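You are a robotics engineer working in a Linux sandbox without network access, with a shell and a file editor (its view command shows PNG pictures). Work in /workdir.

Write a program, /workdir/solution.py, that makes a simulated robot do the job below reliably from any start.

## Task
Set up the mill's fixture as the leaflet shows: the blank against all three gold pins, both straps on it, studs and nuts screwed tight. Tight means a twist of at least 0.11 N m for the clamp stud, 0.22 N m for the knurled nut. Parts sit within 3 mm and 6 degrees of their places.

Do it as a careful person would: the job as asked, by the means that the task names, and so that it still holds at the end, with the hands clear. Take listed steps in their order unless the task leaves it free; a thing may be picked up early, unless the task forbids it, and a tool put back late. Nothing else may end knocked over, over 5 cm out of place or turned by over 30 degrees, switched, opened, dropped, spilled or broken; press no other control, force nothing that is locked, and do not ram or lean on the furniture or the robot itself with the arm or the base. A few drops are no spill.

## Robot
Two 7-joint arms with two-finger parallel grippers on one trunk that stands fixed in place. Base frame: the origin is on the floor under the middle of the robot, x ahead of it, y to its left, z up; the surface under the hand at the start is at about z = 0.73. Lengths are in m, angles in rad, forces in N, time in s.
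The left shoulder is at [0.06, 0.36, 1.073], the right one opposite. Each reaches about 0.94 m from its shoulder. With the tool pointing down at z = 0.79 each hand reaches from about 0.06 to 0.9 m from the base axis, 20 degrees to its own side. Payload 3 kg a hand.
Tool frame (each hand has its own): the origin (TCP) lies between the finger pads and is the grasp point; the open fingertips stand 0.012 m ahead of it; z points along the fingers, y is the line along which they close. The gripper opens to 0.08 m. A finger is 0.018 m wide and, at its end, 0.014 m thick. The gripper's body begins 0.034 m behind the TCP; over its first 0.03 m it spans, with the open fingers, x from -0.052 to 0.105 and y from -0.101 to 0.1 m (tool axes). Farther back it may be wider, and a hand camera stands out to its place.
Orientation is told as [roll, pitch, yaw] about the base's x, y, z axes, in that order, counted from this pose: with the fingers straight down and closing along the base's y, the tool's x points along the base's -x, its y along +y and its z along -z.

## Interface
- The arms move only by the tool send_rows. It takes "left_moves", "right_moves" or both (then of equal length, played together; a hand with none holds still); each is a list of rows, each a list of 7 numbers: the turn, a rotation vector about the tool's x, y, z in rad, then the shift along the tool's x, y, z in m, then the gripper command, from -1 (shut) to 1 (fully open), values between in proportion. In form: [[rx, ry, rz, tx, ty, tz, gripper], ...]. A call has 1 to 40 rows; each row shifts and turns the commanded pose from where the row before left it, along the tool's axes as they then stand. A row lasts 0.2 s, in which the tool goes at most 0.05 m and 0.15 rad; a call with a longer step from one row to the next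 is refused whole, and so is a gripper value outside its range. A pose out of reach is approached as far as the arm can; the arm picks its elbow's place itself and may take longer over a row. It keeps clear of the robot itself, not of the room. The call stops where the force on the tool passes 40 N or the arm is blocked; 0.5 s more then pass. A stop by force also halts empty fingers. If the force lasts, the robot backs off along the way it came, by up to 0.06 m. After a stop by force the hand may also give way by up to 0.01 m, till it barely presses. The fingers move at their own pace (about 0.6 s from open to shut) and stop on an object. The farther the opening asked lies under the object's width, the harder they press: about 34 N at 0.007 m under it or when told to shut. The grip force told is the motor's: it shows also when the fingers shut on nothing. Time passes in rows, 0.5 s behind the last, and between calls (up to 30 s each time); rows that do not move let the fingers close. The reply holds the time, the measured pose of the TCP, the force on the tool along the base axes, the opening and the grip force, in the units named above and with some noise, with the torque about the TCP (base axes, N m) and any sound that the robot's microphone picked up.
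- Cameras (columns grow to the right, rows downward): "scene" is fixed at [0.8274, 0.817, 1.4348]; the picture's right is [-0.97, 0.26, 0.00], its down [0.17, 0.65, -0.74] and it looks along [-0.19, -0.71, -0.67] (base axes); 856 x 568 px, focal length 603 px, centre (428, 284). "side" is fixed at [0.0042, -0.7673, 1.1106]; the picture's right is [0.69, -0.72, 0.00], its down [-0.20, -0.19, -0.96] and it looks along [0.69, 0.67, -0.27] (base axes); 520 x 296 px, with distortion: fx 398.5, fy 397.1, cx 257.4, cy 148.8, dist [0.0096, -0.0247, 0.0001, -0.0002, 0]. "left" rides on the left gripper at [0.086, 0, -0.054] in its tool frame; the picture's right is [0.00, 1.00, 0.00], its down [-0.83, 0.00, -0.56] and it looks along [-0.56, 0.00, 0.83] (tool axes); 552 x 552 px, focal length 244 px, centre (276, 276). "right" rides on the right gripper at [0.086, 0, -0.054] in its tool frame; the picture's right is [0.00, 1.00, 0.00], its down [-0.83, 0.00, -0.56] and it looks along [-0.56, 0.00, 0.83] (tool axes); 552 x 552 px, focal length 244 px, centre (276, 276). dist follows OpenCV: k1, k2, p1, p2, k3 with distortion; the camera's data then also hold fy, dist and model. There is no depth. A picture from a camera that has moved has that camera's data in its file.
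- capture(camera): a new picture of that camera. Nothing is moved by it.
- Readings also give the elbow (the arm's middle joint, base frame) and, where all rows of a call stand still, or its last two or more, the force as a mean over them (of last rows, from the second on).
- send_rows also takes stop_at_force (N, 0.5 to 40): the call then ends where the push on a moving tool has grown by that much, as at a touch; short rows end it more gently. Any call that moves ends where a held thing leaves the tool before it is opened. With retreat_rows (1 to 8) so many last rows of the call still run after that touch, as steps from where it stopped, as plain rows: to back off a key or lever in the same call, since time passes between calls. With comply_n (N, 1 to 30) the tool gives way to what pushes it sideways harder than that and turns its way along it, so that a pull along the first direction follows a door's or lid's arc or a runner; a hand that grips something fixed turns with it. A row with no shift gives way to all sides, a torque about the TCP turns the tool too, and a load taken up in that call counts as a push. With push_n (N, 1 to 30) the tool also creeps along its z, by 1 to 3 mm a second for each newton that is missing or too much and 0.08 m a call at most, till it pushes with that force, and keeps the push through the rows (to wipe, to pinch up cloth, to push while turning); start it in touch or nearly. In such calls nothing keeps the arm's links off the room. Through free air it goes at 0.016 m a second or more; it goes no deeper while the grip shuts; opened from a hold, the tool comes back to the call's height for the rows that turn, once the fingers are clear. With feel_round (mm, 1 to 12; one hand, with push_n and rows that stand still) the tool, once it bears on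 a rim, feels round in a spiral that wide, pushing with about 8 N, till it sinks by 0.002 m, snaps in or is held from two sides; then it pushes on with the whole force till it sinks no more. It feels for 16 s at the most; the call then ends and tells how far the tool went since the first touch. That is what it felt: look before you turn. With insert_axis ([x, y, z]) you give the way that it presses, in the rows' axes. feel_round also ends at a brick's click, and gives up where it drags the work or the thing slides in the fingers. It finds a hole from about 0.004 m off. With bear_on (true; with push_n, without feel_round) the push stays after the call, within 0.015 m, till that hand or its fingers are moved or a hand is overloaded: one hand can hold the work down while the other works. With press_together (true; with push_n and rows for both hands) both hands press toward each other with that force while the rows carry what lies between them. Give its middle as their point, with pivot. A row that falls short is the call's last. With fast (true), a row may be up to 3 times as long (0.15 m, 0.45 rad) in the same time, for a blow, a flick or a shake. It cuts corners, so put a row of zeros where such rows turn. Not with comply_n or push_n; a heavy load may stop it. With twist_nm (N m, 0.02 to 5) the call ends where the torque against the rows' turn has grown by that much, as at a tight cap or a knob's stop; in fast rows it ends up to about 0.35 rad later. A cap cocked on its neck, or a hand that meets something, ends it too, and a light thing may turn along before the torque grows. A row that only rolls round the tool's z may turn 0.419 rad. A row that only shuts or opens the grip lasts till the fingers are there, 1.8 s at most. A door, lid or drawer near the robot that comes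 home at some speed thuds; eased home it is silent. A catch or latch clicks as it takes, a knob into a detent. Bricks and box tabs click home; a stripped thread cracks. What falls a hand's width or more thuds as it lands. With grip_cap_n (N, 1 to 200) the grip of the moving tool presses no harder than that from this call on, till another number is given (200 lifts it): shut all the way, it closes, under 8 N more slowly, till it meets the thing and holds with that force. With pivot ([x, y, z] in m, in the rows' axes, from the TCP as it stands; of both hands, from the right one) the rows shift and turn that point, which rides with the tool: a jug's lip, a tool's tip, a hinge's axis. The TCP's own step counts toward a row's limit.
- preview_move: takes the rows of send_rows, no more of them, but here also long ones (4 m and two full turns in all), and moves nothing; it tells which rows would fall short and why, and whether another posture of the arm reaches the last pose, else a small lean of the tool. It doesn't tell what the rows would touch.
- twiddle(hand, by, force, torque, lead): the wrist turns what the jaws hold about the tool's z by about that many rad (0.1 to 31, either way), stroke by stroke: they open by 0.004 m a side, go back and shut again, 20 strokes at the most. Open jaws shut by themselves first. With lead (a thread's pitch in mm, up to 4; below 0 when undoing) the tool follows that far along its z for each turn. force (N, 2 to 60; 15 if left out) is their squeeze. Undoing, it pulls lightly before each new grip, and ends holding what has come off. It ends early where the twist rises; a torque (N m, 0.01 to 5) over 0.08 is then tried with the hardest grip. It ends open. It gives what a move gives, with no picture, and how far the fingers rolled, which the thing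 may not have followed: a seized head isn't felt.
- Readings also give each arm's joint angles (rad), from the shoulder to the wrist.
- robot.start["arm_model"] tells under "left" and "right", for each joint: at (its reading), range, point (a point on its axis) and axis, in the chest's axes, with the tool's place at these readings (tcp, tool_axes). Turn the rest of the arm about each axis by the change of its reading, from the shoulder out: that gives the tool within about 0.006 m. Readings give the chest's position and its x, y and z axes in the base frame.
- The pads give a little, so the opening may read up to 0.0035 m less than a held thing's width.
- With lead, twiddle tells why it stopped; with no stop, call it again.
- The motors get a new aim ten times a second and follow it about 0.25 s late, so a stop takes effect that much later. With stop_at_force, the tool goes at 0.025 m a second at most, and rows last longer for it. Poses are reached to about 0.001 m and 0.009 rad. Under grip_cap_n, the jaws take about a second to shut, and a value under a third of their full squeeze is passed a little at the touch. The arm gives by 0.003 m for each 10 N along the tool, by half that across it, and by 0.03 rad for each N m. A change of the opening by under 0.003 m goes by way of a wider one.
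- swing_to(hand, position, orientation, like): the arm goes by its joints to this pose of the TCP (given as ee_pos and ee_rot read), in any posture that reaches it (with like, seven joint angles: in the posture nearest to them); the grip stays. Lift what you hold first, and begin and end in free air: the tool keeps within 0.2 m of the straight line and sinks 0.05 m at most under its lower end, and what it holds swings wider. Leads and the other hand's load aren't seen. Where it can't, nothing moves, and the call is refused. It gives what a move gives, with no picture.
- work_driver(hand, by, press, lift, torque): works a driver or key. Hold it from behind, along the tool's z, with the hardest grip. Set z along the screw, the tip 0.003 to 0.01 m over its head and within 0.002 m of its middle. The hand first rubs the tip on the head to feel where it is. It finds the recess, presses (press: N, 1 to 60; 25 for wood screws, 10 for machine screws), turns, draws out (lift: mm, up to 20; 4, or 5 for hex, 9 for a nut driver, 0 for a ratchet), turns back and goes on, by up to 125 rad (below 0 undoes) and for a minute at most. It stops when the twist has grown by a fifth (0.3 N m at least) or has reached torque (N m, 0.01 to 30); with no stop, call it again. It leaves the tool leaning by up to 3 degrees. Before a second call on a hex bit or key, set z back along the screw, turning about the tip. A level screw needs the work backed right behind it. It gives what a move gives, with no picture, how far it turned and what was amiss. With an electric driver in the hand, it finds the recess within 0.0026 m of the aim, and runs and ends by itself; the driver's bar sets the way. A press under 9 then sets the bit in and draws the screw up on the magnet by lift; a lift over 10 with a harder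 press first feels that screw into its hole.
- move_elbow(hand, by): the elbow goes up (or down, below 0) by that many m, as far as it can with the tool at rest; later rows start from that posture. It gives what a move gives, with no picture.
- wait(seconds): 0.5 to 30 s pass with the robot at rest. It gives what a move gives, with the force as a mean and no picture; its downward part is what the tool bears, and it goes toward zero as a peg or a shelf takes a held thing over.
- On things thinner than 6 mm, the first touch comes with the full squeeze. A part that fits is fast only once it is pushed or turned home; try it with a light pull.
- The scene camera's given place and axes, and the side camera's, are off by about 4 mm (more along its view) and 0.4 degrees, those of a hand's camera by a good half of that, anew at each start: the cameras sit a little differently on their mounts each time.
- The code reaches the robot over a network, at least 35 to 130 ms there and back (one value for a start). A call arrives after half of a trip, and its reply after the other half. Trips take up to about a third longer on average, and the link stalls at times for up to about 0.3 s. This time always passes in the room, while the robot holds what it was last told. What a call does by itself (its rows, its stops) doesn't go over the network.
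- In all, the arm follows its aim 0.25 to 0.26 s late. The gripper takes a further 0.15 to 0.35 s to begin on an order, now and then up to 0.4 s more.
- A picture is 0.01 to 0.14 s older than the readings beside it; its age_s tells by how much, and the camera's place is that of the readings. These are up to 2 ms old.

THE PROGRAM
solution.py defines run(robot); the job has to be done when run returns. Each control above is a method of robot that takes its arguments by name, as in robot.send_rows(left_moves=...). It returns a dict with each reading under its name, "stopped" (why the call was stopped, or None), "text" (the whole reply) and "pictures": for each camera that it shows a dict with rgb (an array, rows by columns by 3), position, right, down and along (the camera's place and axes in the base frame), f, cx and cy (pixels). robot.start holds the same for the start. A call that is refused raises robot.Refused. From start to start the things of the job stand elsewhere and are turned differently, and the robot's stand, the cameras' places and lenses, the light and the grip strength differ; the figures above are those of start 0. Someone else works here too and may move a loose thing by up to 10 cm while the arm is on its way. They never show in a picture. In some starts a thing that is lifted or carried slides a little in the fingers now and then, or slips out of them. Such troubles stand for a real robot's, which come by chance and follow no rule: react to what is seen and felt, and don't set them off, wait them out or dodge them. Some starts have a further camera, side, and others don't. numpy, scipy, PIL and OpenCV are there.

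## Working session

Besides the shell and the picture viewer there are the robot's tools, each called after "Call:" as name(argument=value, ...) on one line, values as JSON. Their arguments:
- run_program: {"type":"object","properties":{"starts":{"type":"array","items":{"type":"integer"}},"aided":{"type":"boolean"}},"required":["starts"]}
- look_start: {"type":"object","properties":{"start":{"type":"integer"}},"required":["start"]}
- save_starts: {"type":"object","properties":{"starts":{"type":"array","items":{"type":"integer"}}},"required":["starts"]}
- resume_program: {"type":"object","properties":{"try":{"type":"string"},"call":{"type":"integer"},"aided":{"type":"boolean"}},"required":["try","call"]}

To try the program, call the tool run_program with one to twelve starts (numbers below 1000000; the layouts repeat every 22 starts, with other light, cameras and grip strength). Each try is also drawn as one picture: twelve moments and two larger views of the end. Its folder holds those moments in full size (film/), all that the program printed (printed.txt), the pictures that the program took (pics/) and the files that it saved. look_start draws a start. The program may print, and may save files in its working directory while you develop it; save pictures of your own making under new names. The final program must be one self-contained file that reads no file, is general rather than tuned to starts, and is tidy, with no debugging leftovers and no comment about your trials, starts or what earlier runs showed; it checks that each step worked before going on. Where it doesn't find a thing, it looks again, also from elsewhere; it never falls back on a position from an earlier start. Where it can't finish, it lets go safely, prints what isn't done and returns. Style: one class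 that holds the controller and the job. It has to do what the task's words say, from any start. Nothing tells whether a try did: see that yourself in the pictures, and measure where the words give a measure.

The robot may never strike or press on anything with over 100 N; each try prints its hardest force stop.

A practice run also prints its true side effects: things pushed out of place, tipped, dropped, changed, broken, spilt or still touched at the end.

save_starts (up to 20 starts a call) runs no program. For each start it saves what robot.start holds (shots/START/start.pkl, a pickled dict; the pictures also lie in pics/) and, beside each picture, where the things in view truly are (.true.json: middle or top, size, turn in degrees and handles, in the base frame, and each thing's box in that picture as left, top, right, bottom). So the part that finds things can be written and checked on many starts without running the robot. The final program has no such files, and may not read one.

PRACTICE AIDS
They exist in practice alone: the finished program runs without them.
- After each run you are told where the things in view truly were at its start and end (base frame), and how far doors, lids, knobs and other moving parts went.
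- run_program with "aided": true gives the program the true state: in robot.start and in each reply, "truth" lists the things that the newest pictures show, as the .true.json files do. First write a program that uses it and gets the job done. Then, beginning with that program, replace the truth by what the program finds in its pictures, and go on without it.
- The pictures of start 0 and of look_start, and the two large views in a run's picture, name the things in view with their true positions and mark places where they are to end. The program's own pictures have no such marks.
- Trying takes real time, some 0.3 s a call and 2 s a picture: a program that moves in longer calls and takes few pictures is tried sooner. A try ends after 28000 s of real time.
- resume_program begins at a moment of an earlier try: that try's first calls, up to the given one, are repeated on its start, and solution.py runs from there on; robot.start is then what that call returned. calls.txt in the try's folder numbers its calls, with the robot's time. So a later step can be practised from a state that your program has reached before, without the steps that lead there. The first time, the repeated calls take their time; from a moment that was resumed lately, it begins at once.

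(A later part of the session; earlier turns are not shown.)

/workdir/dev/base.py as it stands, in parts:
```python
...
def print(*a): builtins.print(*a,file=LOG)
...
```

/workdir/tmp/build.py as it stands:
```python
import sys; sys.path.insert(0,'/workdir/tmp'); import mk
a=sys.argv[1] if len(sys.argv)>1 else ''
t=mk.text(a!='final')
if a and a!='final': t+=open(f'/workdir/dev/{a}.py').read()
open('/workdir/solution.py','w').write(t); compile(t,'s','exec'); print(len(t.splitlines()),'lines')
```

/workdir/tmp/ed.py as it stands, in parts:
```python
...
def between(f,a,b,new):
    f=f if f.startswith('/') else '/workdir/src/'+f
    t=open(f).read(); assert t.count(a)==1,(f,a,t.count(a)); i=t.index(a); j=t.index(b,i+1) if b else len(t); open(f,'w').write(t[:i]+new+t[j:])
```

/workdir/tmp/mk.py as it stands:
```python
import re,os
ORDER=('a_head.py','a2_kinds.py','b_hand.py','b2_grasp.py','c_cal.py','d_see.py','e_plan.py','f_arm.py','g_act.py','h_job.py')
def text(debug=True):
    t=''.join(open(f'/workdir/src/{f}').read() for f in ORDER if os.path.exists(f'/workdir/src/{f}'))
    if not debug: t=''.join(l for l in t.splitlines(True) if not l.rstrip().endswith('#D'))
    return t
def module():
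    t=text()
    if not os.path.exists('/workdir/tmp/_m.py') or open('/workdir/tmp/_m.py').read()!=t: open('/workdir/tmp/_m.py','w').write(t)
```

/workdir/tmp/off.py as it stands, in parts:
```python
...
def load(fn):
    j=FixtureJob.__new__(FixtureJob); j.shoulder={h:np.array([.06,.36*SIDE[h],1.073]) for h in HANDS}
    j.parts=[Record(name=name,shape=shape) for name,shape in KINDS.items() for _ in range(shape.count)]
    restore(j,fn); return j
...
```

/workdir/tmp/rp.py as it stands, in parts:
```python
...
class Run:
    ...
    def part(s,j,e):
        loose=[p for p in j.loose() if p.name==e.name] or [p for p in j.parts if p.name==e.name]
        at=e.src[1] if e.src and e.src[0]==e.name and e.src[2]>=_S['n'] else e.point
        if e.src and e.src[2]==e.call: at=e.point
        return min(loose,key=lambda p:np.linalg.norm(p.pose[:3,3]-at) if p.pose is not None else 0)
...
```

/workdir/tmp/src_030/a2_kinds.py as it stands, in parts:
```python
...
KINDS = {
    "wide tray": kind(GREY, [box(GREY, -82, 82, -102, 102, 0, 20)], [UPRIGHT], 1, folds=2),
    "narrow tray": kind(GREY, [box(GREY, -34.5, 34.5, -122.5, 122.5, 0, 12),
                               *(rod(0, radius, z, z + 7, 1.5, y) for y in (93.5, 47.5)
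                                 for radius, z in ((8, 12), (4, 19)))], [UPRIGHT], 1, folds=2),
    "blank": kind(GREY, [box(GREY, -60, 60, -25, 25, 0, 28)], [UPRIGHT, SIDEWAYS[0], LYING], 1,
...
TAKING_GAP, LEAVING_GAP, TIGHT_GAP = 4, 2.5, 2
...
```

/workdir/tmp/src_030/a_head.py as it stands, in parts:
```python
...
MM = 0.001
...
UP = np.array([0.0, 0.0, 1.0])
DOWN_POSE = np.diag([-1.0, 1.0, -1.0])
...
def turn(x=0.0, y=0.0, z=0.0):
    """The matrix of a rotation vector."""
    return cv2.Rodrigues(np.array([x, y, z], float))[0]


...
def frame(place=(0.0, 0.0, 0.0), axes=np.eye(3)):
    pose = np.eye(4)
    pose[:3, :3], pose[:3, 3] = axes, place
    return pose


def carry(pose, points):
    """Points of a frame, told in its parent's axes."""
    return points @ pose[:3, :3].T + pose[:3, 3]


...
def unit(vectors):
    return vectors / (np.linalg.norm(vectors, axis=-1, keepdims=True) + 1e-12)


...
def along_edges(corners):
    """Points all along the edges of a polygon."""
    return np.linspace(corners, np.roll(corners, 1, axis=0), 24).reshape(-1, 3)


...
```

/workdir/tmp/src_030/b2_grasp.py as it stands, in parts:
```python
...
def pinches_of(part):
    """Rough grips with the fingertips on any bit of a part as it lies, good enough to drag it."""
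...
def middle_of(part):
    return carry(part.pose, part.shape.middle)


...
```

```bash
cd /workdir; cat src/g_act.py
```

```text
    # Finding a part again

    def survey(self, point, distance):
        """Pictures of a point from three sides."""
        reach = {hand: np.linalg.norm(point - self.shoulder[hand]) - 0.1 * (hand == self.active) for hand in HANDS}
        hand, views = min(reach, key=reach.get), []
        for yaw in (1.3, 0, -1.3):
            self.travel(hand, self.viewpoint(hand, point, 0, yaw, distance), 80)
            views.append(self.look(hand))
            keep_view("survey", views[-1])  #D
        return views

    def inspect(self, part, point, radius, distance):
        """Looks for a part round a point, and for those of its neighbours that are no longer where they were."""
        views = self.survey(point, distance)
        strays = [(other, other.pose) for other in self.loose() if other is not part and other.pose is not None
                  and np.linalg.norm(middle_of(other) - point) < 0.1
                  and self.match(views, other.shape, other.pose) < LIKELY]
        for other, _ in strays:
            other.pose, other.inspected = None, False
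        self.hide_parts(views, [other for other in self.parts if other is not part])
        for other, pose in strays:
            other.pose = pose
        self.search([part], views, self.area_round(point, radius), thorough=True)
        log("inspect", part.name, point * 1000, radius, "->", part.score, *describe(part), "strays", [o.name for o, _ in strays])  #D
        for other, pose in strays:
            self.search([other], views, self.area_round(point, 0.14), thorough=True)
            log("stray", other.name, other.score, *describe(other))  #D
            if other.score < CLEAR:
                other.pose = pose

    def area_round(self, point, radius):
        corners = np.round(self.cells(point + [[-radius], [radius]], AREA)[:, ::-1]).clip(0, GRID)
        return (corners * CELL + [AREA[0], AREA[2]]).T.ravel()

    def find(self, part, point):
        """Finds a part and its exact pose: near a point, else round about, else anywhere on the table."""
        for attempt in range(4):
            if point is not None:
                self.inspect(part, point, 0.05, 0.17)
                if part.score > CLEAR - 0.03 * attempt and np.abs(middle_of(part) - point)[:2].max() < 0.04:
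                    part.inspected = True
                    return
            if attempt == 0 and point is not None:
                self.inspect(part, point, 0.16, 0.28)
            elif attempt < 3:
                self.search_table(part, SWEEPS[attempt])
            point = None if part.pose is None else middle_of(part)
        raise RuntimeError(f"a {part.name} cannot be found")

    def search_table(self, part, yaw):
        hands = sorted(HANDS, key=lambda hand: hand != self.active)
        views = [view for hand in hands for view in self.sweep(hand, yaw)]
        self.hide_parts(views, [other for other in self.parts if other is not part])
        self.search([part], views, thorough=True)

    # Taking and leaving

    def grab(self, move, force=200):
        """Comes down over a part that is seen to be there and shuts the fingers; tells whether they hold it."""
        hand, part, grasp, opening = move.hand, move.part, move.grasp, move.opening
        if not self.travel(hand, shifted(move.source @ grasp.pose, move.entry + HOVER * UP), opening):
            return False
        view = self.look(hand)
        turns = part.shape.folds or abs(move.source[2, 2]) < 0.9
        seen = self.fit([view], part.shape, move.source, (0.004, 0.004, 1e-5, 1e-4, 1e-4, 0.1 if turns else 1e-4),
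                        (7, 4, 2, 1.5))
        score, agrees = self.match([view], part.shape, seen), apart(part.shape, seen, move.source) < 4 * MM
        keep_view("hover_" + part.name, view, name_=part.name, prior=move.source, pose=seen)  #D
        log("hover", part.name, "score", score, "moved", (seen - move.source)[:3, 3] * 1000, apart(part.shape, seen, move.source) * 1000)  #D
        if score < 0.15 or not (part.inspected or agrees and score > LIKELY):
            return False
        part.pose = seen if agrees else move.source
        tool = part.pose @ grasp.pose
        entry, via = shifted(tool, move.entry), None
        self.straight(hand, shifted(entry, (HOVER - 0.012) * UP))
        if self.straight(hand, entry, stop_at_force=4):
            self.rise(hand, 0.7 * MM)
        log("down", (self.tool(hand) - entry)[:3, 3] * 1000, self.state[hand + "_ft_force"])  #D
        if self.tool(hand)[2, 3] - tool[2, 3] < 3.5 * MM:
            if move.entry.any():
                via = self.aim[hand]
                self.straight(hand, shifted(via, -move.entry), stop_at_force=4)
            self.grip(hand, 0, grip_cap_n=force)
            log("gripped", self.width(hand), grasp.width, self.state[hand + "_ft_force"], self.state[hand + "_finger_force"])  #D
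            if self.holds(hand) and (grasp.rough or self.grips_as_planned(move)):
                part.held = np.linalg.solve(self.tool(hand), part.pose)
                part.held[1, 3] -= carry(part.held, part.shape.middle)[1]
                part.origin = part.pose if part.origin is None else part.origin
                return True
        self.let_go(hand, opening, via)
        return False

    def take(self, move):
        """Grips a part and lifts it; tells whether it is in the hand."""
        hand = move.hand
        if not self.grab(move):
            return False
        if move.shift.any():
            self.rise(hand, 2 * MM)
            self.straight(hand, shifted(self.aim[hand], move.shift), stop_at_force=15)
        if not self.rise(hand, 0.03, stop_at_force=15) and self.holds(hand):
            log("lifted", self.width(hand), self.state[hand + "_ft_force"])  #D
            self.carrying = move
            return True
        self.let_go(hand, move.opening)
        return False

    def holds(self, hand):
        return 3 < self.width(hand) and self.opening[hand] == 0

    def grips_as_planned(self, move):
        return -3.5 < self.width(move.hand) - move.grasp.width < 1.5

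    def let_go(self, hand, opening, via=None):
        self.grip(hand, opening, grip_cap_n=200)
        self.carrying = None
        if via is not None:
            self.straight(hand, via, stop_at_force=15)
        self.rise(hand, HOVER, stop_at_force=15)

    def check_hold(self, move):
        """Measures how the part sits between the fingers; tells whether that is still as it was gripped."""
        part, view, tool = move.part, self.look(move.hand), self.tool(move.hand)
        pose = self.track([view], part.shape, tool @ part.held, tool[:3, [2, 0, 1]], sink=0.2 * MM, trust=0.2)
        held = np.linalg.solve(tool, pose)
        slide = np.linalg.norm(carry(held, part.shape.middle) - carry(part.held, part.shape.middle))
        twist = np.linalg.norm(rotvec(held[:3, :3] @ part.held[:3, :3].T))
        keep_view("held_" + part.name, view, name_=part.name, prior=tool @ part.held, pose=pose, tool=tool)  #D
        log("held", part.name, "edges", self.edge_match([view], part.shape, tool @ part.held)[0], self.edge_match([view], part.shape, pose)[0], "shift", (carry(held, part.shape.middle) - carry(part.held, part.shape.middle)) * 1000, "turn", np.degrees(twist), "w", self.width(move.hand), "SLID" * int(slide > 2.5 * MM or twist > 0.07))  #D
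        part.held = held
        firm = slide < 2.5 * MM and twist < 0.07 and self.grips_as_planned(move)
        if not firm:
            print(f"A {part.name} has shifted in the fingers.")
        return firm

    @staticmethod
    def tool_over(move, target, height):
        """The tool pose that holds the move's part so high over a target."""
        return shifted(target, height * UP) @ np.linalg.inv(move.part.held)

    def height_over(self, move, target):
        return (self.tool(move.hand) @ move.part.held - target)[2, 3]

    def leave(self, move):
        """Brings the held part to its goal and lets go of it there; tells whether it got there."""
        hand, part, goal = move.hand, move.part, move.goal
        target = self.as_seen(hand, shifted(move.target, goal.shift))
        thread = goal.final and SCREWS.get(part.name)
        if thread:
            target = self.wound_back(hand, self.tool_over(move, target, 0), target) @ part.held
        allowed = goal.depth + 4 * MM if thread else goal.drop + 3 * MM if goal.depth else np.inf
        for attempt in range(3):
            above = self.tool_over(move, target, goal.depth + 0.025 if goal.depth else 0.04)
            if not self.travel(hand, above, load=part):
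                return False
            if not self.holds(hand) or not self.check_hold(move) and goal.final:
                return False
            for height in (goal.depth + 0.013, goal.depth + 0.006, goal.drop or -6 * MM):
                if self.straight(hand, self.tool_over(move, target, height), stop_at_force=goal.push):
                    break
            if not goal.depth and self.meets_something(move, target):
                return False
            log("touch", self.height_over(move, target) * 1000, (self.tool(hand) - self.tool_over(move, target, 0))[:2, 3] * 1000, self.state[hand + "_ft_force"])  #D
            if self.holds(hand) and (self.height_over(move, target) > allowed or thread and attempt):
                self.feel_in(move, target, allowed)
            if not self.holds(hand):
                return False
            if self.height_over(move, target) < allowed and (not thread or self.start_thread(hand, target)):
                break
            self.rise(hand, goal.depth + 0.02 - self.height_over(move, target), stop_at_force=15)
        else:
            return False
        too_low = goal.drop - 2 * MM - self.height_over(move, target)
        if goal.drop and too_low > 0:
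            self.rise(hand, too_low)
        self.seat(move, target)
        return True

    def feel_in(self, move, target, allowed):
        """Feels round with the held part for the hole or the stud that it has missed."""
        hand = move.hand
        self.send(hand, [self.aim[hand]] * 2, push_n=max(move.goal.push, 8), feel_round=3,
                  insert_axis=(-self.aim[hand][2, :3]).tolist())
        log("felt", self.height_over(move, target) * 1000, (self.tool(hand) - self.tool_over(move, target, 0))[:2, 3] * 1000, self.state[hand + "_ft_force"])  #D
        if move.part.name == "strap" and self.height_over(move, target) < allowed:
            self.straight(hand, self.tool_over(move, target, 2 * MM), 2 * MM, stop_at_force=15)
            self.straight(hand, self.tool_over(move, target, -MM), stop_at_force=10)

    def meets_something(self, move, target):
        """Whether the hand and its part have stopped well short of the ground; the spot is then noted as taken."""
        part, tool = move.part, self.tool(move.hand)
        points = np.vstack([carry(part.held, part.shape.points), hand_points(move.grasp.width)])
        short = carry(tool, points)[:, 2].min() - carry(target, part.shape.points)[:, 2].min()
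        if short < move.goal.drop + 6 * MM:
            return False
        log("OCCUPIED", short * 1000)  #D
        paint(self.clutter, self.cells(target[:3, 3] + circle(50, 0), AREA), self.table + MM)
        self.rise(move.hand, 0.02)
        return True

    def seat(self, move, target):
        """Screws down or beds the held part if it needs that, and lets go of it."""
        hand, part, opening = move.hand, move.part, move.grasp.width + 2 * move.goal.gap
        if move.goal.final and part.name in SCREWS:
            self.carrying, opening = None, SCREWS[part.name].width + 2 * TAKING_GAP
            self.screw_home(move, target)
            self.tighten(hand, part.name, target)
        elif move.goal.final and part.name == "blank":
            self.bed_blank(hand)
        part.pose = move.target
        self.let_go(hand, opening)

    def set_down(self, move):
        """Leaves the held part in the open, or else where it came from."""
        part, maps, side = move.part, self.height_maps(move.part), HANDS.index(move.hand)
        choices = [(5, move.source, station([move.source], shift=move.shift))]
        for place in self.stopovers(part, [(rest, None) for rest in part.shape.rests[:2]], maps):
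            risks, turns = self.rate(place, [move.grasp], maps)
            choices.append((risks[side, 0], place.poses[turns[side, 0]], place))
        _, target, goal = min(choices, key=lambda choice: choice[0])
        log("SET DOWN", part.name, target[:3, 3] * 1000)  #D
        return self.leave(Record(**vars(move) | dict(goal=goal, target=target)))

    def drag_clear(self, part):
        """Pinches a part that cannot be taken where it lies, and drags it into the open."""
        pinches = pinches_of(part)
        move = self.plan_drag(part, pinches, under=False) or self.plan_drag(part, pinches, under=True)
        log("DRAG", part.name, move and (move.hand, move.risk, move.grasp.width, move.shift * 1000, move.entry.any()))  #D
        if not move:
            raise RuntimeError(f"no grip takes a {part.name} to its place")
        if self.grab(move, force=12):
            end = shifted(self.aim[move.hand], move.shift + MM * UP)
            stopped = self.straight(move.hand, end, 0.005, stop_at_force=10)
            part.pose = self.tool(move.hand) @ part.held
            self.let_go(move.hand, move.opening, end if stopped and move.entry.any() else None)
        else:
            part.misses.append(move.source @ move.grasp.pose)
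        self.find(part, middle_of(part))

    # Screwing and bedding

    def wound_back(self, hand, tool, axis):
        """A tool pose turned back about an upright axis, as far as the wrist goes."""
        angle = ROLL_SPAN + SIDE[hand] * (MID_ROLL - self.posture(hand, tool[None]).roll[0])
        return swung(tool, axis[:3, 3], angle * UP)

    def start_thread(self, hand, axis):
        """Turns a stud or nut under a light push; tells whether it then stands a light pull."""
        poses = [swung(self.aim[hand], axis[:3, 3], -angle * UP) for angle in np.linspace(0, 2 * ROLL_SPAN, 39)[1:]]
        self.send(hand, poses, push_n=6, twist_nm=0.15)
        brief(self, hand, "started")  #D
        if not self.holds(hand):
            return False
        stopped = self.straight(hand, shifted(self.aim[hand], 8 * MM * UP), 2 * MM, stop_at_force=8)
        brief(self, hand, "pulled")  #D
        return (stopped or self.state[f"{hand}_ft_force"][2] < -5) and self.holds(hand)

    def wind_back(self, hand, axis, height, opening):
        """Opens the fingers, rolls the wrist back for a whole stroke and centres the hand on an axis."""
        start = self.wound_back(hand, frame(axis[:3, 3] + height * UP, DOWN_POSE), axis)
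        start = start @ frame(axes=turn(z=ROLL_SPAN - STROKE / 2))
        turned = (rotvec(start[:3, :3].T @ self.aim[hand][:3, :3])[2] + 0.1) % (2 * np.pi) - 0.1
        self.grip(hand, opening)
        self.straight(hand, start @ frame(axes=turn(z=turned)))
        self.send(hand, [self.aim[hand] @ frame(axes=turn(z=-angle)) for angle in np.linspace(0, turned, 16)[1:]])

    def screw_home(self, move, axis):
        """Runs a started stud or nut down with a grip that slips at the seat."""
        hand, thread = move.hand, SCREWS[move.part.name]
        height = self.height_over(move, axis)
        while height > -LEAD:
            self.wind_back(hand, axis, max(height, 0) + move.grasp.pose[2, 3], move.opening)
            self.grip(hand, 0, grip_cap_n=thread.clutch)
            stroke = [self.aim[hand] @ frame(UP * LEAD * angle / (2 * np.pi), turn(z=angle))
                      for angle in np.linspace(0, STROKE, 15)[1:]]
            stopped = self.send(hand, stroke, twist_nm=0.09)
            brief(self, hand, "stroke %.1f" % (height * 1000))  #D
            height -= LEAD * STROKE / (2 * np.pi)
            if stopped and height < LEAD:
                break

    def tighten(self, hand, name, axis):
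        """Tightens a stud or nut by its knurl."""
        thread = SCREWS[name]
        self.wind_back(hand, axis, (self.aim[hand] - axis)[2, 3], thread.width + 2 * TAKING_GAP)
        if self.rise(hand, thread.knurl - (self.aim[hand] - axis)[2, 3], stop_at_force=4):
            self.rise(hand, MM)
        for torque in thread.torques:
            self.grip(hand, 0, grip_cap_n=200)
            brief(self, hand, "knurl")  #D
            if abs(self.width(hand) - thread.width) > 4:
                break
            self.note(hand, self.robot.twiddle(hand=hand, by=6, force=30, torque=torque, lead=LEAD / MM))
            if "torque" in (self.state["stopped"] or ""):
                return
        self.let_go(hand, thread.width + 2 * TAKING_GAP)
        raise RuntimeError(f"a {name} does not come tight")

    def bed_blank(self, hand):
        """Slides the held blank till the pins stop it, then eases off so that they stand upright against it."""
        axes, stops = self.plate[hand][:3, :3], np.zeros(3)
        for index, way in enumerate(axes.T[:2]):
            self.straight(hand, shifted(self.aim[hand], 10 * MM * way), 0.8 * MM, stop_at_force=5)
            stops[index] = self.tool(hand)[:3, 3] @ way - PIN_PLAY[index]
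            brief(self, hand, "slid")  #D
            self.straight(hand, shifted(self.aim[hand], -1.8 * MM * way))
        for _ in range(10):
            tool = self.tool(hand)
            error = axes @ ((stops - tool[:3, 3] @ axes) * [1, 1, 0])
            askew = np.arctan(axes[:, 1] @ tool[:3, 1] / (axes[:, 0] @ tool[:3, 1]))
            log("creep", error * 1000, askew * 1000)  #D
            if np.linalg.norm(error) < 0.2 * MM and abs(askew) < 0.003:
                break
            step = error * min(1, 0.4 * MM / (np.linalg.norm(error) + 1e-9))
            self.send(hand, [shifted(swung(self.aim[hand], tool[:3, 3], -np.clip(askew, -0.004, 0.004) * UP), step)])

    # Checking

    def as_seen(self, hand, pose):
        """A pose near the fixture, as one hand measures it."""
        return self.plate[hand] @ np.linalg.solve(self.fixture, pose)

    def locate(self, part, views):
        """The pose of a part that is seen in or just over its place, else None."""
        hand, shape = views[0].hand, part.shape
        place = self.as_seen(hand, min(part.goal.poses, key=lambda pose: apart(shape, pose, part.pose)))
        if part.name in SHIFTABLE:
            fits = [self.track(views, shape, place)]
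        else:
            fits = [self.fit(views, shape, shifted(place, height * UP), (0.0007, 0.0007, 0.003, 1e-4, 1e-4, 1e-4))
                    for height in (0, 0.5 * part.goal.depth, part.goal.depth)]
        scores = [self.edge_match(views, shape, pose)[0] - 0.05 * (pose is not fits[0]) for pose in fits]
        seen = fits[np.argmax(scores)]
        keep_view("placed_" + part.name, views[-1], name_=part.name, prior=place, pose=seen)  #D
        log("placed", part.name, len(views), "edges", np.array(scores), "off", (seen - place)[:3, 3] * 1000, np.degrees(rotvec(seen[:3, :3] @ place[:3, :3].T)[2]))  #D
        return self.fixture @ np.linalg.solve(self.plate[hand], seen) if max(scores) > 0.33 else None

    def sits_right(self, part, pose):
        if part.name == "blank":
            pins = carry(np.linalg.solve(pose, self.fixture), np.c_[PINS, np.zeros(3)] * MM) / MM
            gaps = (np.abs(pins[:, :2]) - (60, 25)).max(1) - 8
            log("gaps", gaps)  #D
            return gaps.max() < 0.4 and np.linalg.norm((pose - self.fixture)[:2, 3]) < 2.8 * MM
        place = min(part.goal.poses, key=lambda place: apart(part.shape, place, pose))
        twist = np.linalg.norm(rotvec(pose[:3, :3] @ place[:3, :3].T))
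        return np.linalg.norm((pose - place)[:3, 3]) < 2.2 * MM and twist < 0.055

    def confirm(self, part, views=None):
        """Makes sure by sight that a part sits in its place; else sets it right, or notes it as loose."""
        seen, goal = views and self.locate(part, views), part.goal
        for _ in range(4):
            if seen is None or not self.sits_right(part, seen):
                seen = self.locate(part, self.survey(middle_of(part), 0.18))
            if seen is not None and self.sits_right(part, seen):
                return
            if seen is None or part.name in PEGS:
                self.find(part, middle_of(part))
                if self.sits_right(part, part.pose):
                    return
            else:
                part.pose, part.inspected = seen, True
            print(f"A {part.name} is not in its place; setting it right.")
            distance = np.linalg.norm((part.pose - goal.poses[0])[:3, 3])
            if not (part.name in SHIFTABLE and distance < 0.012 or part.name in SCREWS and seen is not None):
                part.goal = None
                return
            self.reseat(part)
        raise RuntimeError(f"a {part.name} does not stay in its place")

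    def reseat(self, part):
        """Without lifting it, shifts the blank or a strap back to its place, or screws a stud or nut on down."""
        move = self.plan(part, [part.goal])
        log("RESEAT", part.name, move and move.goal.final)  #D
        if move and move.goal.final and self.grab(move):
            target = self.as_seen(move.hand, move.target)
            if part.name in SHIFTABLE:
                tool = self.tool_over(move, shifted(target, move.goal.shift / 2), 0)
                self.straight(move.hand, tool, 2 * MM, stop_at_force=12)
            self.seat(move, target)

    def review(self, names):
        """Checks that the parts of these sorts have kept their places, unless a dropped blank hides them."""
        if any(part.name == "blank" and part.origin is not None and middle_of(part)[2] > self.fixture[2, 3]
               for part in self.loose()):
            return
        views = self.survey(self.fixture[:3, 3] + 0.045 * UP, 0.2)
        for part in self.parts:
            if part.name in names:
                self.confirm(part, views)
```

```bash
cd /workdir; python tmp/build.py >/dev/null; cd tmp; cat off.py; cat > t80.py <<'EOF'
from off import *
import glob, pickle
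rows=[]
for f in sorted(glob.glob('/workdir/runs/030_start*/rows.pkl')):
    for r in pickle.load(open(f,'rb')):
        r['run']=f.split('/')[-2]; rows.append(r)
print(len(rows))
out=[]
for r in rows:
    shape=KINDS[r['name']]
    pose=r['pose']
    rings = [ring for body in shape.pieces for ring in np.linspace(body.foot, body.top, 12)]
    skin = carry(pose, np.vstack([ring if len(ring) > 4 else along_edges(ring) for ring in rings]))
    tool=pose@r['pinch']
    allp=(skin-tool[:3,3])@tool[:3,:3]/MM
    near=allp[(np.abs(allp[:,0])<9)&(np.abs(allp[:,2]-1.5)<10.5)]
    low,high=near[:,1].min(),near[:,1].max()
    sides = np.array([near[np.abs(near[:, 1] - y) < 1].mean(0)[::2] for y in (low, high)])
    askew, edgy = np.linalg.norm(sides[0] - sides[1]), np.abs(sides - (0, 1.5)).max()
    wide=allp[(np.abs(allp[:,0])<12)&(np.abs(allp[:,2]-1.5)<13.5)]
    grow=np.ptp(wide[:,1])-(high-low)
    mid=carry(pose,shape.middle)
    if r['end'] is None: moved=np.nan; tip=np.nan; err=np.nan
    else:
        e=carry(r['end'],shape.middle)
        err=np.linalg.norm((e-mid-r['shift'])[:2])*1000
        moved=(e-mid)@unit(r['shift'])*1000
        tip=np.degrees(np.arccos(np.clip(r['end'][2,:3]@pose[2,:3],-1,1))) if shape.folds else np.degrees(abs(np.arccos(np.clip(r['end'][2,2],-1,1))-np.arccos(np.clip(pose[2,2],-1,1))))
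    r.update(askew=askew,edgy=edgy,grow=grow,sides=sides,err=err,moved=moved,tip=tip,n=len(near),ptp=np.ptp(near,axis=0),w=high-low,tilt=np.degrees(np.arccos(-tool[2,2])),lean=np.degrees(np.arcsin(tool[2,1])),
       centre=(mid-tool[:3,3])@tool[:3,:3]/MM, up=pose[2,2], h=(tool[2,3]-skin[:,2].min())*1000)
pickle.dump(rows,open('pinch_rows.pkl','wb'))
import collections
for name in collections.Counter(r['name'] for r in rows):
    R=[r for r in rows if r['name']==name]
    err=np.array([r['err'] for r in R])
    print(name,len(R),'not gripped',sum(r['got'] is None for r in R),'empty',sum(r['got'] is not None and r['got']<3 for r in R),'good(<15)',(err<15).sum(),'nan',np.isnan(err).sum(),'>50',(err>50).sum())
EOF
export OMP_NUM_THREADS=1 OPENBLAS_NUM_THREADS=1; python t80.py
```

```text
import sys,pickle,cv2,numpy as np,zlib,glob,time; sys.path.insert(0,'/workdir/tmp')
import mk; mk.module()
from _m import *
def load(fn):
    j=FixtureJob.__new__(FixtureJob); j.shoulder={h:np.array([.06,.36*SIDE[h],1.073]) for h in HANDS}
    j.parts=[Record(name=name,shape=shape) for name,shape in KINDS.items() for _ in range(shape.count)]
    restore(j,fn); return j
def tilt(T): return np.degrees(np.arccos(-T[2,2]))
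def show(pl):
    return None if pl is None else f"{pl.part.name}{'' if pl.goal.final else '>RELAY'}:{pl.hand[0]} {pl.risk:.1f}/{pl.grasp.risk:.1f} w{pl.grasp.width} t{tilt(pl.source@pl.grasp.pose):.0f}/{tilt(pl.target@pl.grasp.pose):.0f}"
def mapimg(j,without=None,c=None,r=.15,size=560):
    m=j.height_maps(without)[...,0]; im=cv2.applyColorMap(np.clip((m-j.table)/.12*255,0,255).astype(np.uint8),cv2.COLORMAP_TURBO)
    if without is not None and without.pose is not None:
        for b in without.shape.pieces: paint(im,2*j.cells(carry(without.pose,b.points),AREA),(255,255,255))
    if c is not None:
        u=2*j.cells(np.array(c),AREA); k=int(2*r/CELL); im=cv2.resize(cv2.getRectSubPix(im,(2*k,2*k),tuple(map(float,u))),(size,size),interpolation=cv2.INTER_NEAREST)
    return np.ascontiguousarray(im[::-1,::-1])
383
block 233 not gripped 8 empty 52 good(<15) 151 nan 0 >50 16
strap 23 not gripped 3 empty 6 good(<15) 12 nan 0 >50 0
button 49 not gripped 0 empty 8 good(<15) 38 nan 1 >50 1
post 21 not gripped 0 empty 3 good(<15) 15 nan 0 >50 2
nut 21 not gripped 1 empty 4 good(<15) 14 nan 0 >50 0
pin 23 not gripped 0 empty 5 good(<15) 18 nan 0 >50 0
ball 13 not gripped 2 empty 0 good(<15) 7 nan 1 >50 1/workdir/tmp/t80.py:29: RuntimeWarning: invalid value encountered in arccos
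  r.update(askew=askew,edgy=edgy,grow=grow,sides=sides,err=err,moved=moved,tip=tip,n=len(near),ptp=np.ptp(near,axis=0),w=high-low,tilt=np.degrees(np.arccos(-tool[2,2])),lean=np.degrees(np.arcsin(tool[2,1])),
```

```bash
cd /workdir/tmp; cat > t81.py <<'EOF'
import pickle,numpy as np
rows=pickle.load(open('pinch_rows.pkl','rb'))
R=[r for r in rows if r['got'] is not None]
good=np.array([r['err']<15 for r in R]); 
harm=np.array([not(r['err']<50) for r in R])
def tab(name,f,edges):
    v=np.array([f(r) for r in R]); s=name.ljust(8)
    for a,b in zip(edges[:-1],edges[1:]):
        m=(v>=a)&(v<b)
        s+=f" [{a},{b}) {good[m].sum()}/{m.sum()} h{harm[m].sum()} |"
    print(s)
tab('risk',lambda r:r['risk'],[0,2,3,4,5,6,8,30])
tab('askew',lambda r:r['askew'],[0,1,2,4,7,11,30])
tab('edgy',lambda r:r['edgy'],[0,3,5,6,7,8,9,11])
tab('grow',lambda r:r['grow'],[0,.3,1,2,4,7,50])
tab('w',lambda r:r['w'],[0,6,10,15,20,30,40,80])
tab('tilt',lambda r:r['tilt'],[0,10,20,30,40,50,70])
tab('lean',lambda r:abs(r['lean']),[0,3,12,30])
tab('h',lambda r:r['h'],[0,14,18,22,28,50])
tab('ptpx',lambda r:r['ptp'][0],[0,4,6,9,13,20])
tab('ptpz',lambda r:r['ptp'][2],[0,4,6,9,13,25])
tab('cx',lambda r:abs(r['centre'][0]),[0,4,8,12,18,50])
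tab('cy',lambda r:abs(r['centre'][1]),[0,1,3,6,12,50])
tab('cz',lambda r:r['centre'][2],[-30,0,5,10,15,20,50])
tab('cdist',lambda r:np.linalg.norm(r['centre']-[0,0,1.5]),[0,8,12,16,20,25,50])
def sameedge(r):
    s=r['sides']-(0,1.5); return max(0,*(np.minimum(np.abs(s[0]),np.abs(s[1]))*(s[0]*s[1]>0)))
tab('same',sameedge,[0,1,3,5,6,7,8,9,11])
print()
for r in R:
    if not r['err']<50: print(r['run'],r['name'],'up%.2f'%r['up'],'risk%.1f w%.0f got%.0f'%(r['risk'],r['w'],r['got']),'err%.0f tip%.0f'%(r['err'],r['tip']),'askew%.1f edgy%.1f grow%.1f tilt%.0f lean%.0f h%.0f'%(r['askew'],r['edgy'],r['grow'],r['tilt'],r['lean'],r['h']),r['centre'].round(0),r['sides'].round(0).ravel())
EOF
python t81.py
```

```text
risk     [0,2) 22/22 h0 | [2,3) 31/33 h0 | [3,4) 52/57 h1 | [4,5) 53/67 h4 | [5,6) 33/59 h5 | [6,8) 54/99 h8 | [8,30) 10/32 h3 |
askew    [0,1) 108/135 h5 | [1,2) 52/77 h8 | [2,4) 28/51 h2 | [4,7) 45/69 h5 | [7,11) 13/24 h1 | [11,30) 9/13 h0 |
edgy     [0,3) 20/20 h0 | [3,5) 40/41 h0 | [5,6) 26/27 h0 | [6,7) 50/55 h0 | [7,8) 57/65 h1 | [8,9) 42/94 h13 | [9,11) 20/67 h7 |
grow     [0,0.3) 127/133 h0 | [0.3,1) 57/70 h2 | [1,2) 24/44 h1 | [2,4) 20/31 h3 | [4,7) 17/43 h6 | [7,50) 10/48 h9 |
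w        [0,6) 0/2 h0 | [6,10) 1/6 h0 | [10,15) 18/36 h5 | [15,20) 63/91 h4 | [20,30) 69/101 h6 | [30,40) 54/71 h5 | [40,80) 50/62 h1 |
tilt     [0,10) 51/69 h4 | [10,20) 99/136 h10 | [20,30) 48/81 h4 | [30,40) 39/56 h0 | [40,50) 10/18 h3 | [50,70) 6/7 h0 |
lean     [0,3) 158/187 h4 | [3,12) 74/113 h9 | [12,30) 23/69 h8 |
h        [0,14) 10/11 h0 | [14,18) 60/70 h1 | [18,22) 37/48 h0 | [22,28) 85/126 h7 | [28,50) 60/106 h13 |
ptpx     [0,4) 0/3 h0 | [4,6) 14/47 h9 | [6,9) 14/28 h0 | [9,13) 55/76 h5 | [13,20) 172/215 h7 |
ptpz     [0,4) 1/4 h0 | [4,6) 1/17 h4 | [6,9) 22/47 h3 | [9,13) 86/116 h7 | [13,25) 145/185 h7 |
cx       [0,4) 49/62 h2 | [4,8) 63/75 h1 | [8,12) 46/64 h6 | [12,18) 44/62 h3 | [18,50) 53/106 h9 |
cy       [0,1) 161/184 h3 | [1,3) 54/82 h3 | [3,6) 23/54 h11 | [6,12) 17/44 h4 | [12,50) 0/5 h0 |
cz       [-30,0) 19/22 h0 | [0,5) 35/43 h2 | [5,10) 68/85 h1 | [10,15) 70/99 h7 | [15,20) 40/65 h5 | [20,50) 23/55 h6 |
cdist    [0,8) 40/42 h0 | [8,12) 39/40 h0 | [12,16) 56/72 h1 | [16,20) 48/68 h5 | [20,25) 35/61 h8 | [25,50) 37/86 h7 |
same     [0,1) 7/9 h0 | [1,3) 36/38 h0 | [3,5) 69/77 h0 | [5,6) 32/37 h0 | [6,7) 51/62 h1 | [7,8) 41/70 h7 | [8,9) 17/65 h11 | [9,11) 2/11 h2 |

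030_start1 block up1.00 risk6.5 w14 got0 err52 tip90 askew7.6 edgy8.6 grow7.2 tilt9 lean-9 h26 [-27.  -4.  10.] [-7.  1. -9.  9.]
030_start10 block up1.00 risk4.7 w23 got0 err69 tip90 askew2.8 edgy8.6 grow8.2 tilt10 lean-0 h15 [19. -7.  2.] [9. 5. 8. 2.]
030_start10 block up0.00 risk6.1 w47 got30 err61 tip0 askew1.2 edgy7.6 grow0.4 tilt42 lean-6 h23 [-2. -1. 15.] [-1.  8. -0.  9.]
030_start10 block up1.00 risk9.1 w35 got0 err57 tip90 askew4.1 edgy10.2 grow5.3 tilt20 lean17 h37 [ 4.  3. 24.] [ 9. 10.  5. 12.]
030_start12 block up1.00 risk7.3 w19 got0 err68 tip90 askew0.4 edgy10.2 grow6.6 tilt20 lean17 h39 [11. -3. 25.] [ 8. 11.  8. 12.]
030_start12 block up1.00 risk5.9 w26 got0 err58 tip90 askew1.3 edgy8.6 grow6.0 tilt17 lean17 h31 [19. -9. 13.] [ 8. 10.  9.  9.]
030_start12 block up-0.00 risk6.7 w31 got0 err59 tip0 askew4.7 edgy8.9 grow10.4 tilt9 lean-9 h24 [-12.  -6.  14.] [-9.  5. -9.  9.]
030_start15 block up1.00 risk6.0 w37 got0 err56 tip90 askew1.4 edgy8.5 grow7.7 tilt13 lean8 h28 [-12.  -5.  14.] [-9.  9. -8.  8.]
030_start15 block up1.00 risk5.1 w13 got0 err72 tip90 askew1.3 edgy8.8 grow8.6 tilt13 lean-8 h28 [26.  4. 17.] [9. 8. 8. 9.]
030_start15 block up1.00 risk8.3 w21 got0 err63 tip90 askew4.4 edgy10.1 grow5.5 tilt20 lean17 h29 [26.  2. 19.] [ 9. 12.  7.  7.]
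030_start17 block up0.00 risk4.9 w18 got0 err50 tip0 askew2.7 edgy8.2 grow7.1 tilt9 lean-9 h25 [-26.  -3.  14.] [-8.  6. -8.  9.]
030_start18 block up1.00 risk5.7 w26 got0 err66 tip90 askew1.4 edgy8.6 grow3.6 tilt13 lean-8 h29 [-20.   8.  15.] [-9.  8. -8.  9.]
030_start19 post up-0.00 risk7.7 w32 got0 err58 tip0 askew5.5 edgy9.7 grow12.8 tilt22 lean-8 h22 [  8. -10.  19.] [ 7. 11.  8.  6.]
030_start19 button up1.00 risk5.7 w14 got0 errnan tipnan askew1.5 edgy9.4 grow2.2 tilt22 lean-8 h31 [ 8.  2. 23.] [ 9. 11.  8. 10.]
030_start2 ball up-0.00 risk5.5 w16 got10 err62 tip0 askew1.4 edgy8.6 grow0.8 tilt44 lean-13 h23 [-19.   1.   3.] [-9.  9. -8. 10.]
030_start2 block up1.00 risk9.4 w36 got0 err53 tip90 askew4.1 edgy10.1 grow2.2 tilt44 lean-13 h38 [-9. -3. 23.] [-2. 12. -6. 10.]
030_start2 button up1.00 risk6.3 w16 got0 err53 tip90 askew0.4 edgy9.9 grow1.8 tilt20 lean-17 h33 [ 9.  3. 22.] [ 8. 11.  8. 11.]
030_start4 block up1.00 risk4.9 w12 got0 err65 tip90 askew1.0 edgy8.5 grow8.5 tilt10 lean0 h34 [-25.  -4.  23.] [-8.  9. -9.  9.]
030_start5 post up1.00 risk3.4 w13 got0 err73 tip90 askew0.1 edgy8.1 grow5.0 tilt21 lean0 h37 [12. -0. 15.] [8. 7. 8. 7.]
030_start9 block up1.00 risk6.3 w23 got0 err55 tip90 askew0.9 edgy8.6 grow4.8 tilt27 lean16 h40 [-17.  -4.  19.] [-8.  9. -9. 10.]
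030_start9 block up1.00 risk4.5 w27 got0 err67 tip90 askew0.6 edgy8.2 grow8.2 tilt0 lean-0 h23 [-17.   6.   7.] [-8.  3. -8.  3.]
```

```bash
cd /workdir/tmp; cat > t82.py <<'EOF'
import pickle,numpy as np,itertools
from scipy.optimize import minimize
rows=pickle.load(open('pinch_rows.pkl','rb'))
R=[r for r in rows if r['got'] is not None]
bad=np.array([not r['err']<15 for r in R]).astype(float)
def sameedge(r):
    s=r['sides']-(0,1.5); return max(0,*(np.minimum(np.abs(s[0]),np.abs(s[1]))*(s[0]*s[1]>0)))
F=dict(askew=lambda r:r['askew']/4, edgy=lambda r:(r['edgy']/9)**4, grow=lambda r:min(r['grow'],8)/4, sgrow=lambda r:np.sqrt(r['grow']), w=lambda r:r['w']/15, tilt=lambda r:np.radians(r['tilt']),
 lean=lambda r:np.radians(abs(r['lean'])), h=lambda r:r['h']/10, cdist=lambda r:np.linalg.norm(r['centre']-[0,0,1.5])/30, cx=lambda r:abs(r['centre'][0])/30, cy=lambda r:min(abs(r['centre'][1]),8)/4,
 same=lambda r:(sameedge(r)/9)**4, mid=lambda r:(np.linalg.norm(r['sides'].mean(0)-(0,1.5))/9)**2, midmax=lambda r:(np.abs(r['sides'].mean(0)-(0,1.5)).max()/9)**4, thin=lambda r:4/r['ptp'].min(), risk=lambda r:r['risk'])
X={k:np.array([f(r) for r in R]) for k,f in F.items()}
def fit(keys):
    A=np.c_[np.ones(len(R)),*[X[k] for k in keys]]
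    def L(w): z=A@w; return (np.logaddexp(0,z)-bad*z).sum()+.05*(w[1:]**2).sum()
    w=minimize(L,np.zeros(A.shape[1])).x; return L(w),w
print('old',fit(['risk']))
for n in (1,2,3,4,5):
    res=sorted((fit(k)[0],k) for k in itertools.combinations([k for k in F if k!='risk'],n)) if n<4 else sorted((fit(best+(k,))[0],best+(k,)) for k in F if k not in best and k!='risk')
    best=res[0][1]
    for l,k in res[:4]: print(n,round(l,1),k,fit(k)[1].round(2))
print(fit(['askew','edgy','sgrow','w','tilt','lean','h','cdist','midmax']))
EOF
python t82.py
```

```text
old (np.float64(193.15795056510098), array([-3.8196791,  0.5509186]))
1 157.8 ('edgy',) [-3.28  3.61]
1 164.5 ('mid',) [-3.69  3.12]
1 164.8 ('midmax',) [-2.85  4.24]
1 167.7 ('sgrow',) [-2.51  1.27]
2 144.4 ('edgy', 'sgrow') [-3.75  2.66  0.77]
2 144.8 ('edgy', 'grow') [-3.49  2.83  1.09]
2 147.7 ('sgrow', 'midmax') [-3.41  0.83  2.95]
2 147.9 ('edgy', 'cy') [-3.64  3.13  1.01]
3 143.1 ('askew', 'edgy', 'sgrow') [-3.61 -0.3   2.81  0.77]
3 143.9 ('askew', 'edgy', 'grow') [-3.38 -0.25  2.96  1.08]
3 145.1 ('sgrow', 'cy', 'midmax') [-3.5   0.6   0.63  2.95]
3 145.9 ('askew', 'edgy', 'cy') [-3.49 -0.37  3.3   1.06]
4 140.4 ('askew', 'edgy', 'sgrow', 'h') [-4.71 -0.22  2.55  0.83  0.42]
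4 140.6 ('askew', 'edgy', 'sgrow', 'w') [-2.71 -0.24  2.89  0.71 -0.52]
4 nan ('askew', 'edgy', 'sgrow', 'tilt') [0. 0. 0. 0. 0.]
4 140.6 ('askew', 'edgy', 'sgrow', 'cy') [-3.69 -0.33  2.79  0.57  0.61]
5 138.0 ('askew', 'edgy', 'sgrow', 'h', 'cy') [-4.8  -0.24  2.55  0.62  0.42  0.61]
5 138.7 ('askew', 'edgy', 'sgrow', 'h', 'thin') [-5.13 -0.11  2.44  0.72  0.37  1.6 ]
5 139.8 ('askew', 'edgy', 'sgrow', 'h', 'cx') [-4.96 -0.2   2.6   0.74  0.42  0.68]
5 139.9 ('askew', 'edgy', 'sgrow', 'h', 'cdist') [-4.88 -0.2   2.52  0.75  0.35  0.69]
(np.float64(nan), array([0., 0., 0., 0., 0., 0., 0., 0., 0., 0.]))/workdir/tmp/t82.py:14: RuntimeWarning: invalid value encountered in logaddexp
  def L(w): z=A@w; return (np.logaddexp(0,z)-bad*z).sum()+.05*(w[1:]**2).sum()
```

```bash
cd /workdir/tmp; cat t11.py; cat t76.py; cat ed.py; cat t11_after.txt | grep -i drag
```

```text
from t5 import *
np.set_printoptions(precision=0)
def light(s):
    j=FixtureJob.__new__(FixtureJob); j.shoulder={h:np.array([.06,.36*SIDE[h],1.073]) for h in HANDS}
    j.mount,j.plate=cal[s]
    j.fixture=frame((j.plate['left'][:3,3]+j.plate['right'][:3,3])/2,j.plate['left'][:3,:3]); j.table=j.fixture[2,3]-PLATE_HEIGHT
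    j.bench,j.covered,j.clutter=pickle.load(open(f'maps{s}.pkl','rb'))
    j.parts=[Record(name=n,shape=KINDS[n],pose=p,score=sc,moves=0,done=False,goal=None,misses=[]) for n,p,sc in pickle.load(open(f'found{s}.pkl','rb'))]
    return j
def tilt(T): return np.degrees(np.arccos(-T[2,2]))
if __name__=='__main__':
 for s in map(int,sys.argv[1:]):
    j=light(s); t=time.time(); out=[]
    for name,steps in itertools.groupby(STEPS,lambda s:s[0]):
        goals=[j.goal(*st) for st in steps]
        while goals:
            parts=[p for p in j.parts if p.name==name and not p.done]
            plans=[j.plan(p,goals) for p in parts]
            if not any(plans) and parts[0].moves<4 and (d:=j.plan_drag(parts[0],pinches_of(parts[0]),False) or j.plan_drag(parts[0],pinches_of(parts[0]),True)):
                parts[0].pose=shifted(parts[0].pose,d.shift); parts[0].moves+=1; out.append(f'{name}>DRAG:{d.hand[0]} {d.risk:.1f} w{d.grasp.width} t{tilt(d.source@d.grasp.pose):.0f} {d.shift[:2]*1000};'); continue
            if not any(plans) or min(p.moves for p in parts)>6: out.append(f'\n   !!!FAIL {name}\n'); break
            pl=max((p for p in plans if p),key=lambda p:p.risk)
            pl.part.pose=pl.target; pl.part.moves+=1
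            if pl.goal.final: pl.part.done=True; goals=[g for g in goals if g.poses is not pl.goal.poses]
            if pl.risk>1.6 or not pl.goal.final or pl.part.moves>1 and name!='nut':
                out.append(f"{name}{'' if pl.goal.final else '>RELAY'}:{pl.hand[0]} {pl.risk:.1f}/{pl.grasp.risk:.1f} w{pl.grasp.width} t{tilt(pl.source@pl.grasp.pose):.0f}/{tilt(pl.target@pl.grasp.pose):.0f}"+(f" sh{np.linalg.norm(pl.shift)*1000:.0f}" if pl.shift.any() else '')+' drop'*(pl.goal.drop==5*MM)+' hole'*(pl.goal.depth>0 and not pl.goal.final)+' tight'*(pl.opening-pl.grasp.width<5)+';')
    print(s,'%.0fs'%(time.time()-t),*out,flush=True)
from t11 import *
import collections
# parts of each layout, turned at random and shifted a little: how many are free, cut off, or need a drag
rng=np.random.default_rng(int(sys.argv[1])); C=collections.Counter(); t0=time.time()
J=[light(s) for s in range(22)]
while time.time()-t0<520:
    j=J[rng.integers(22)]
    ps=[p for p in j.loose() if p.name not in('stud','washer') and p.pose[2,3]<j.table+.02 and middle_of(p)[0]>j.fixture[0,3]+.06 and abs(middle_of(p)[1]-j.fixture[1,3])<.3 and carry(p.pose,p.shape.points)[:,2].min()<j.table+.003]
    if not ps: continue
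    p=ps[rng.integers(len(ps))]; keep=p.pose
    p.pose=shifted(swung(keep,middle_of(p),rng.uniform(0,6.3)*UP),np.r_[rng.uniform(-.015,.015,2),0])
    maps=j.height_maps(p)
    if j.intrusion(maps,np.eye(4)[None],shadow(carry(p.pose,p.shape.points))+(j.table+.004)*UP)[0,2]>0: p.pose=keep; continue
    fitted=[(j.goal(*st).poses[0],b) for st in itertools.takewhile(lambda st:st[0]!=p.name,STEPS) for b in KINDS[st[0]].pieces]
    ok=[j.rate(j.source(p,m,TIGHT_GAP),grasps_of(p.name),m)[0].min()<np.inf for m in (maps,j.height_maps(p,extra=fitted))]
    k='free' if ok[1] else 'fetch' if ok[0] else 'drag'; C[p.name,k]+=1
    if k=='drag':
        pin=pinches_of(p); d=j.plan_drag(p,pin,False) or j.plan_drag(p,pin,True)
        print(J.index(j),p.name,middle_of(p)*1000,'up %.0f'%p.pose[2,2],'far %.2f'%min(np.linalg.norm((middle_of(p)-s)[:2]) for s in j.shoulder.values()),d and 'r%.1f pinch %.1f w%d t%.0f %s'%(d.risk,d.grasp.risk,d.grasp.width,tilt(d.source@d.grasp.pose),d.shift[:2]*1000),flush=True)
    p.pose=keep
print(sorted(C.items()))
def sub(f,a,b,n=1):
    f=f if f.startswith('/') else '/workdir/src/'+f
    t=open(f).read(); assert t.count(a)==n,(f,a[:60],t.count(a)); open(f,'w').write(t.replace(a,b))
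def between(f,a,b,new):
    f=f if f.startswith('/') else '/workdir/src/'+f
    t=open(f).read(); assert t.count(a)==1,(f,a,t.count(a)); i=t.index(a); j=t.index(b,i+1) if b else len(t); open(f,'w').write(t[:i]+new+t[j:])
0 27s pin>RELAY:l 7.3/1.3 w16 t15/15; pin>RELAY:r 3.7/1.4 w16 t30/60; pin:l 0.2/0.0 w16 t0/0; block>DRAG:r 7.0 w10 t10 [ -0. -80.]; block:r 1.1/0.6 w42 t20/20; strap:r 1.8/1.1 w30 t30/30; washer:r 1.7/0.3 w26 t0/0; nut>RELAY:r 1.6/0.0 w34 t0/0;
7 43s button>DRAG:l 4.7 w10 t0 [18.  8.]; button>RELAY:l 6.8/1.4 w18 t15/15; button:r 3.5/1.6 w18 t52/38 drop; block>RELAY:r 7.1/1.4 w42 t15/15; block>RELAY:l 3.8/1.7 w42 t52/38; block:l 0.2/0.2 w42 t0/0; strap:r 1.7/1.0 w30 t20/20; nut>RELAY:r 1.6/0.0 w34 t0/0;
21 21s block>DRAG:l 7.5 w16 t10 [ -0. -45.]; block:r 0.5/0.2 w42 t0/0; nut>RELAY:r 1.6/0.0 w34 t0/0;
```

```bash
cd /workdir/tmp; export OMP_NUM_THREADS=1 OPENBLAS_NUM_THREADS=1; cat > edit33.py <<'EOF'
from ed import *
between('b2_grasp.py','def pinches_of(part):','def middle_of','''def pinches_of(part):
    """Rough grips with the fingertips on any bit of a part as it lies, good enough to drag it.

    A pinch is the riskier the nearer to the pads' edges it bears, and the more the part widens beyond them.
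    """
    rings = [ring for body in part.shape.pieces for ring in np.linspace(body.foot, body.top, 12)]
    skin = carry(part.pose, np.vstack([ring if len(ring) > 4 else along_edges(ring) for ring in rings]))
    bottom, top, middle, pinches = skin[:, 2].min(), skin[:, 2].max(), middle_of(part) * [1, 1, 0], []
    heights = sorted({max(z, bottom + MM) for z in (top - 0.04, (bottom + top) / 2 - 5 * MM, top - 0.012)})
    for yaw, tilt, lean in itertools.product(np.linspace(0, 2 * np.pi, 24, endpoint=False),
                                             np.linspace(-0.9, 0.9, 11), np.linspace(-0.3, 0.3, 5)):
        ahead, axes = turn(z=yaw)[:, 0], turn(z=yaw) @ turn(y=tilt) @ turn(x=lean) @ DOWN_POSE
        tip, reach = axes @ [0, 0, 12.3 * MM] - np.abs(axes[2]) @ [9, 20, 0] * MM * UP, (skin - middle) @ ahead
        for along, z in itertools.product(np.linspace(reach.min() - 3 * MM, reach.max() + 3 * MM, 9), heights):
            tcp = middle + along * ahead + z * UP - tip
            local = (skin - tcp) @ axes / MM - (0, 0, 1.5)
            beyond = np.maximum(np.abs(local[:, 0]) - 9, np.abs(local[:, 2]) - 10.5)
            near = local[beyond < 0]
            if len(near) < 10 or np.ptp(near, axis=0).min() < 2.8 or np.ptp(near[:, 1]) > 80 - 2 * TAKING_GAP:
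                continue
            low, high = near[:, 1].min(), near[:, 1].max()
            edgy = np.abs([near[np.abs(near[:, 1] - y) < 1].mean(0)[::2] for y in (low, high)]).max()
            wedge = np.ptp(local[beyond < 3, 1]) - (high - low)
            pose = frame(tcp + axes[:, 1] * (low + high) / 2 * MM, axes)
            pinches.append(Record(pose=np.linalg.solve(part.pose, pose), width=2 * round((high - low) / 2),
                                  risk=4 * (edgy / 9) ** 4 + 1.2 * np.sqrt(wedge) + 60 * (z - heights[0])
                                  + abs(tilt) + 2 * abs(lean) + abs(along - reach.mean()) / 0.05,
                                  tilt=0, offset=0, rough=True))
    return pinches


''')
EOF
python edit33.py; python - <<'EOF'
import re
t=open('t11.py').read()
t=t.replace("w{d.grasp.width} t{tilt(d.source","pinch {d.grasp.risk:.1f} w{d.grasp.width} t{tilt(d.source")
open('t11.py','w').write(t)
EOF
python t11.py 0 7 21
```

```text
0 28s pin>RELAY:l 7.3/1.3 w16 t15/15; pin>RELAY:r 3.7/1.4 w16 t30/60; pin:l 0.2/0.0 w16 t0/0; block>DRAG:r 7.0 pinch 4.0 w48 t22 [ -0. -80.]; block:r 1.1/0.6 w42 t20/20; strap:r 1.8/1.1 w30 t30/30; washer:r 1.7/0.3 w26 t0/0; nut>RELAY:r 1.6/0.0 w34 t0/0;
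7 31s button>DRAG:l 5.2 pinch 2.6 w16 t0 [18.  8.]; button>RELAY:l 6.8/1.4 w18 t15/15; button:r 3.5/1.6 w18 t52/38 drop; block>RELAY:r 7.1/1.4 w42 t15/15; block>RELAY:l 3.8/1.7 w42 t52/38; block:l 0.2/0.2 w42 t0/0; strap:r 1.7/1.0 w30 t20/20; nut>RELAY:r 1.6/0.0 w34 t0/0;
21 17s block>DRAG:l 5.7 pinch 2.7 w48 t10 [57. 57.]; block:l 1.3/0.6 w42 t10/10; nut>RELAY:r 1.6/0.0 w34 t0/0;
```

```bash
cd /workdir; cat dev/resume.txt; ls dev; python tmp/build.py; head -30 solution.py; grep -n "def run" solution.py
```

```text
/workdir/runs/016_start9/0281_cp.z
/workdir/runs/016_start18/0190_cp.z
__pycache__
base.py
dbg.py
e1.py
e2.py
e3.py
e4.py
e5.py
e6.py
e7.py
resume.txt
1910 lines
"""Sets up the milling fixture as its leaflet shows.

The hand cameras are calibrated on the fixture's holes, and the parts are found by fitting their
outlines to several pictures. Each part is then carried to its place, by way of a free spot on the
table where one grip cannot do it, and every step is checked by touch and by sight.
Lengths are in metres; the tables of shapes are in millimetres.
"""
import contextlib
import functools
import itertools
from types import SimpleNamespace as Record

import cv2
import numpy as np
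from scipy.spatial.transform import Rotation
import sys; sys.path.insert(0, "/workdir/dev"); from dbg import *  #D

MM = 0.001
QUARTER = np.pi / 2
UP = np.array([0.0, 0.0, 1.0])
DOWN_POSE = np.diag([-1.0, 1.0, -1.0])
HANDS = ("left", "right")
SIDE = {"left": 1, "right": -1}
WOOD, GREY, BLACK, GOLD, BLUE, RED = 1, 2, 4, 8, 16, 32


def turn(x=0.0, y=0.0, z=0.0):
    """The matrix of a rotation vector."""
    return cv2.Rodrigues(np.array([x, y, z], float))[0]

1906:def run(robot):
```

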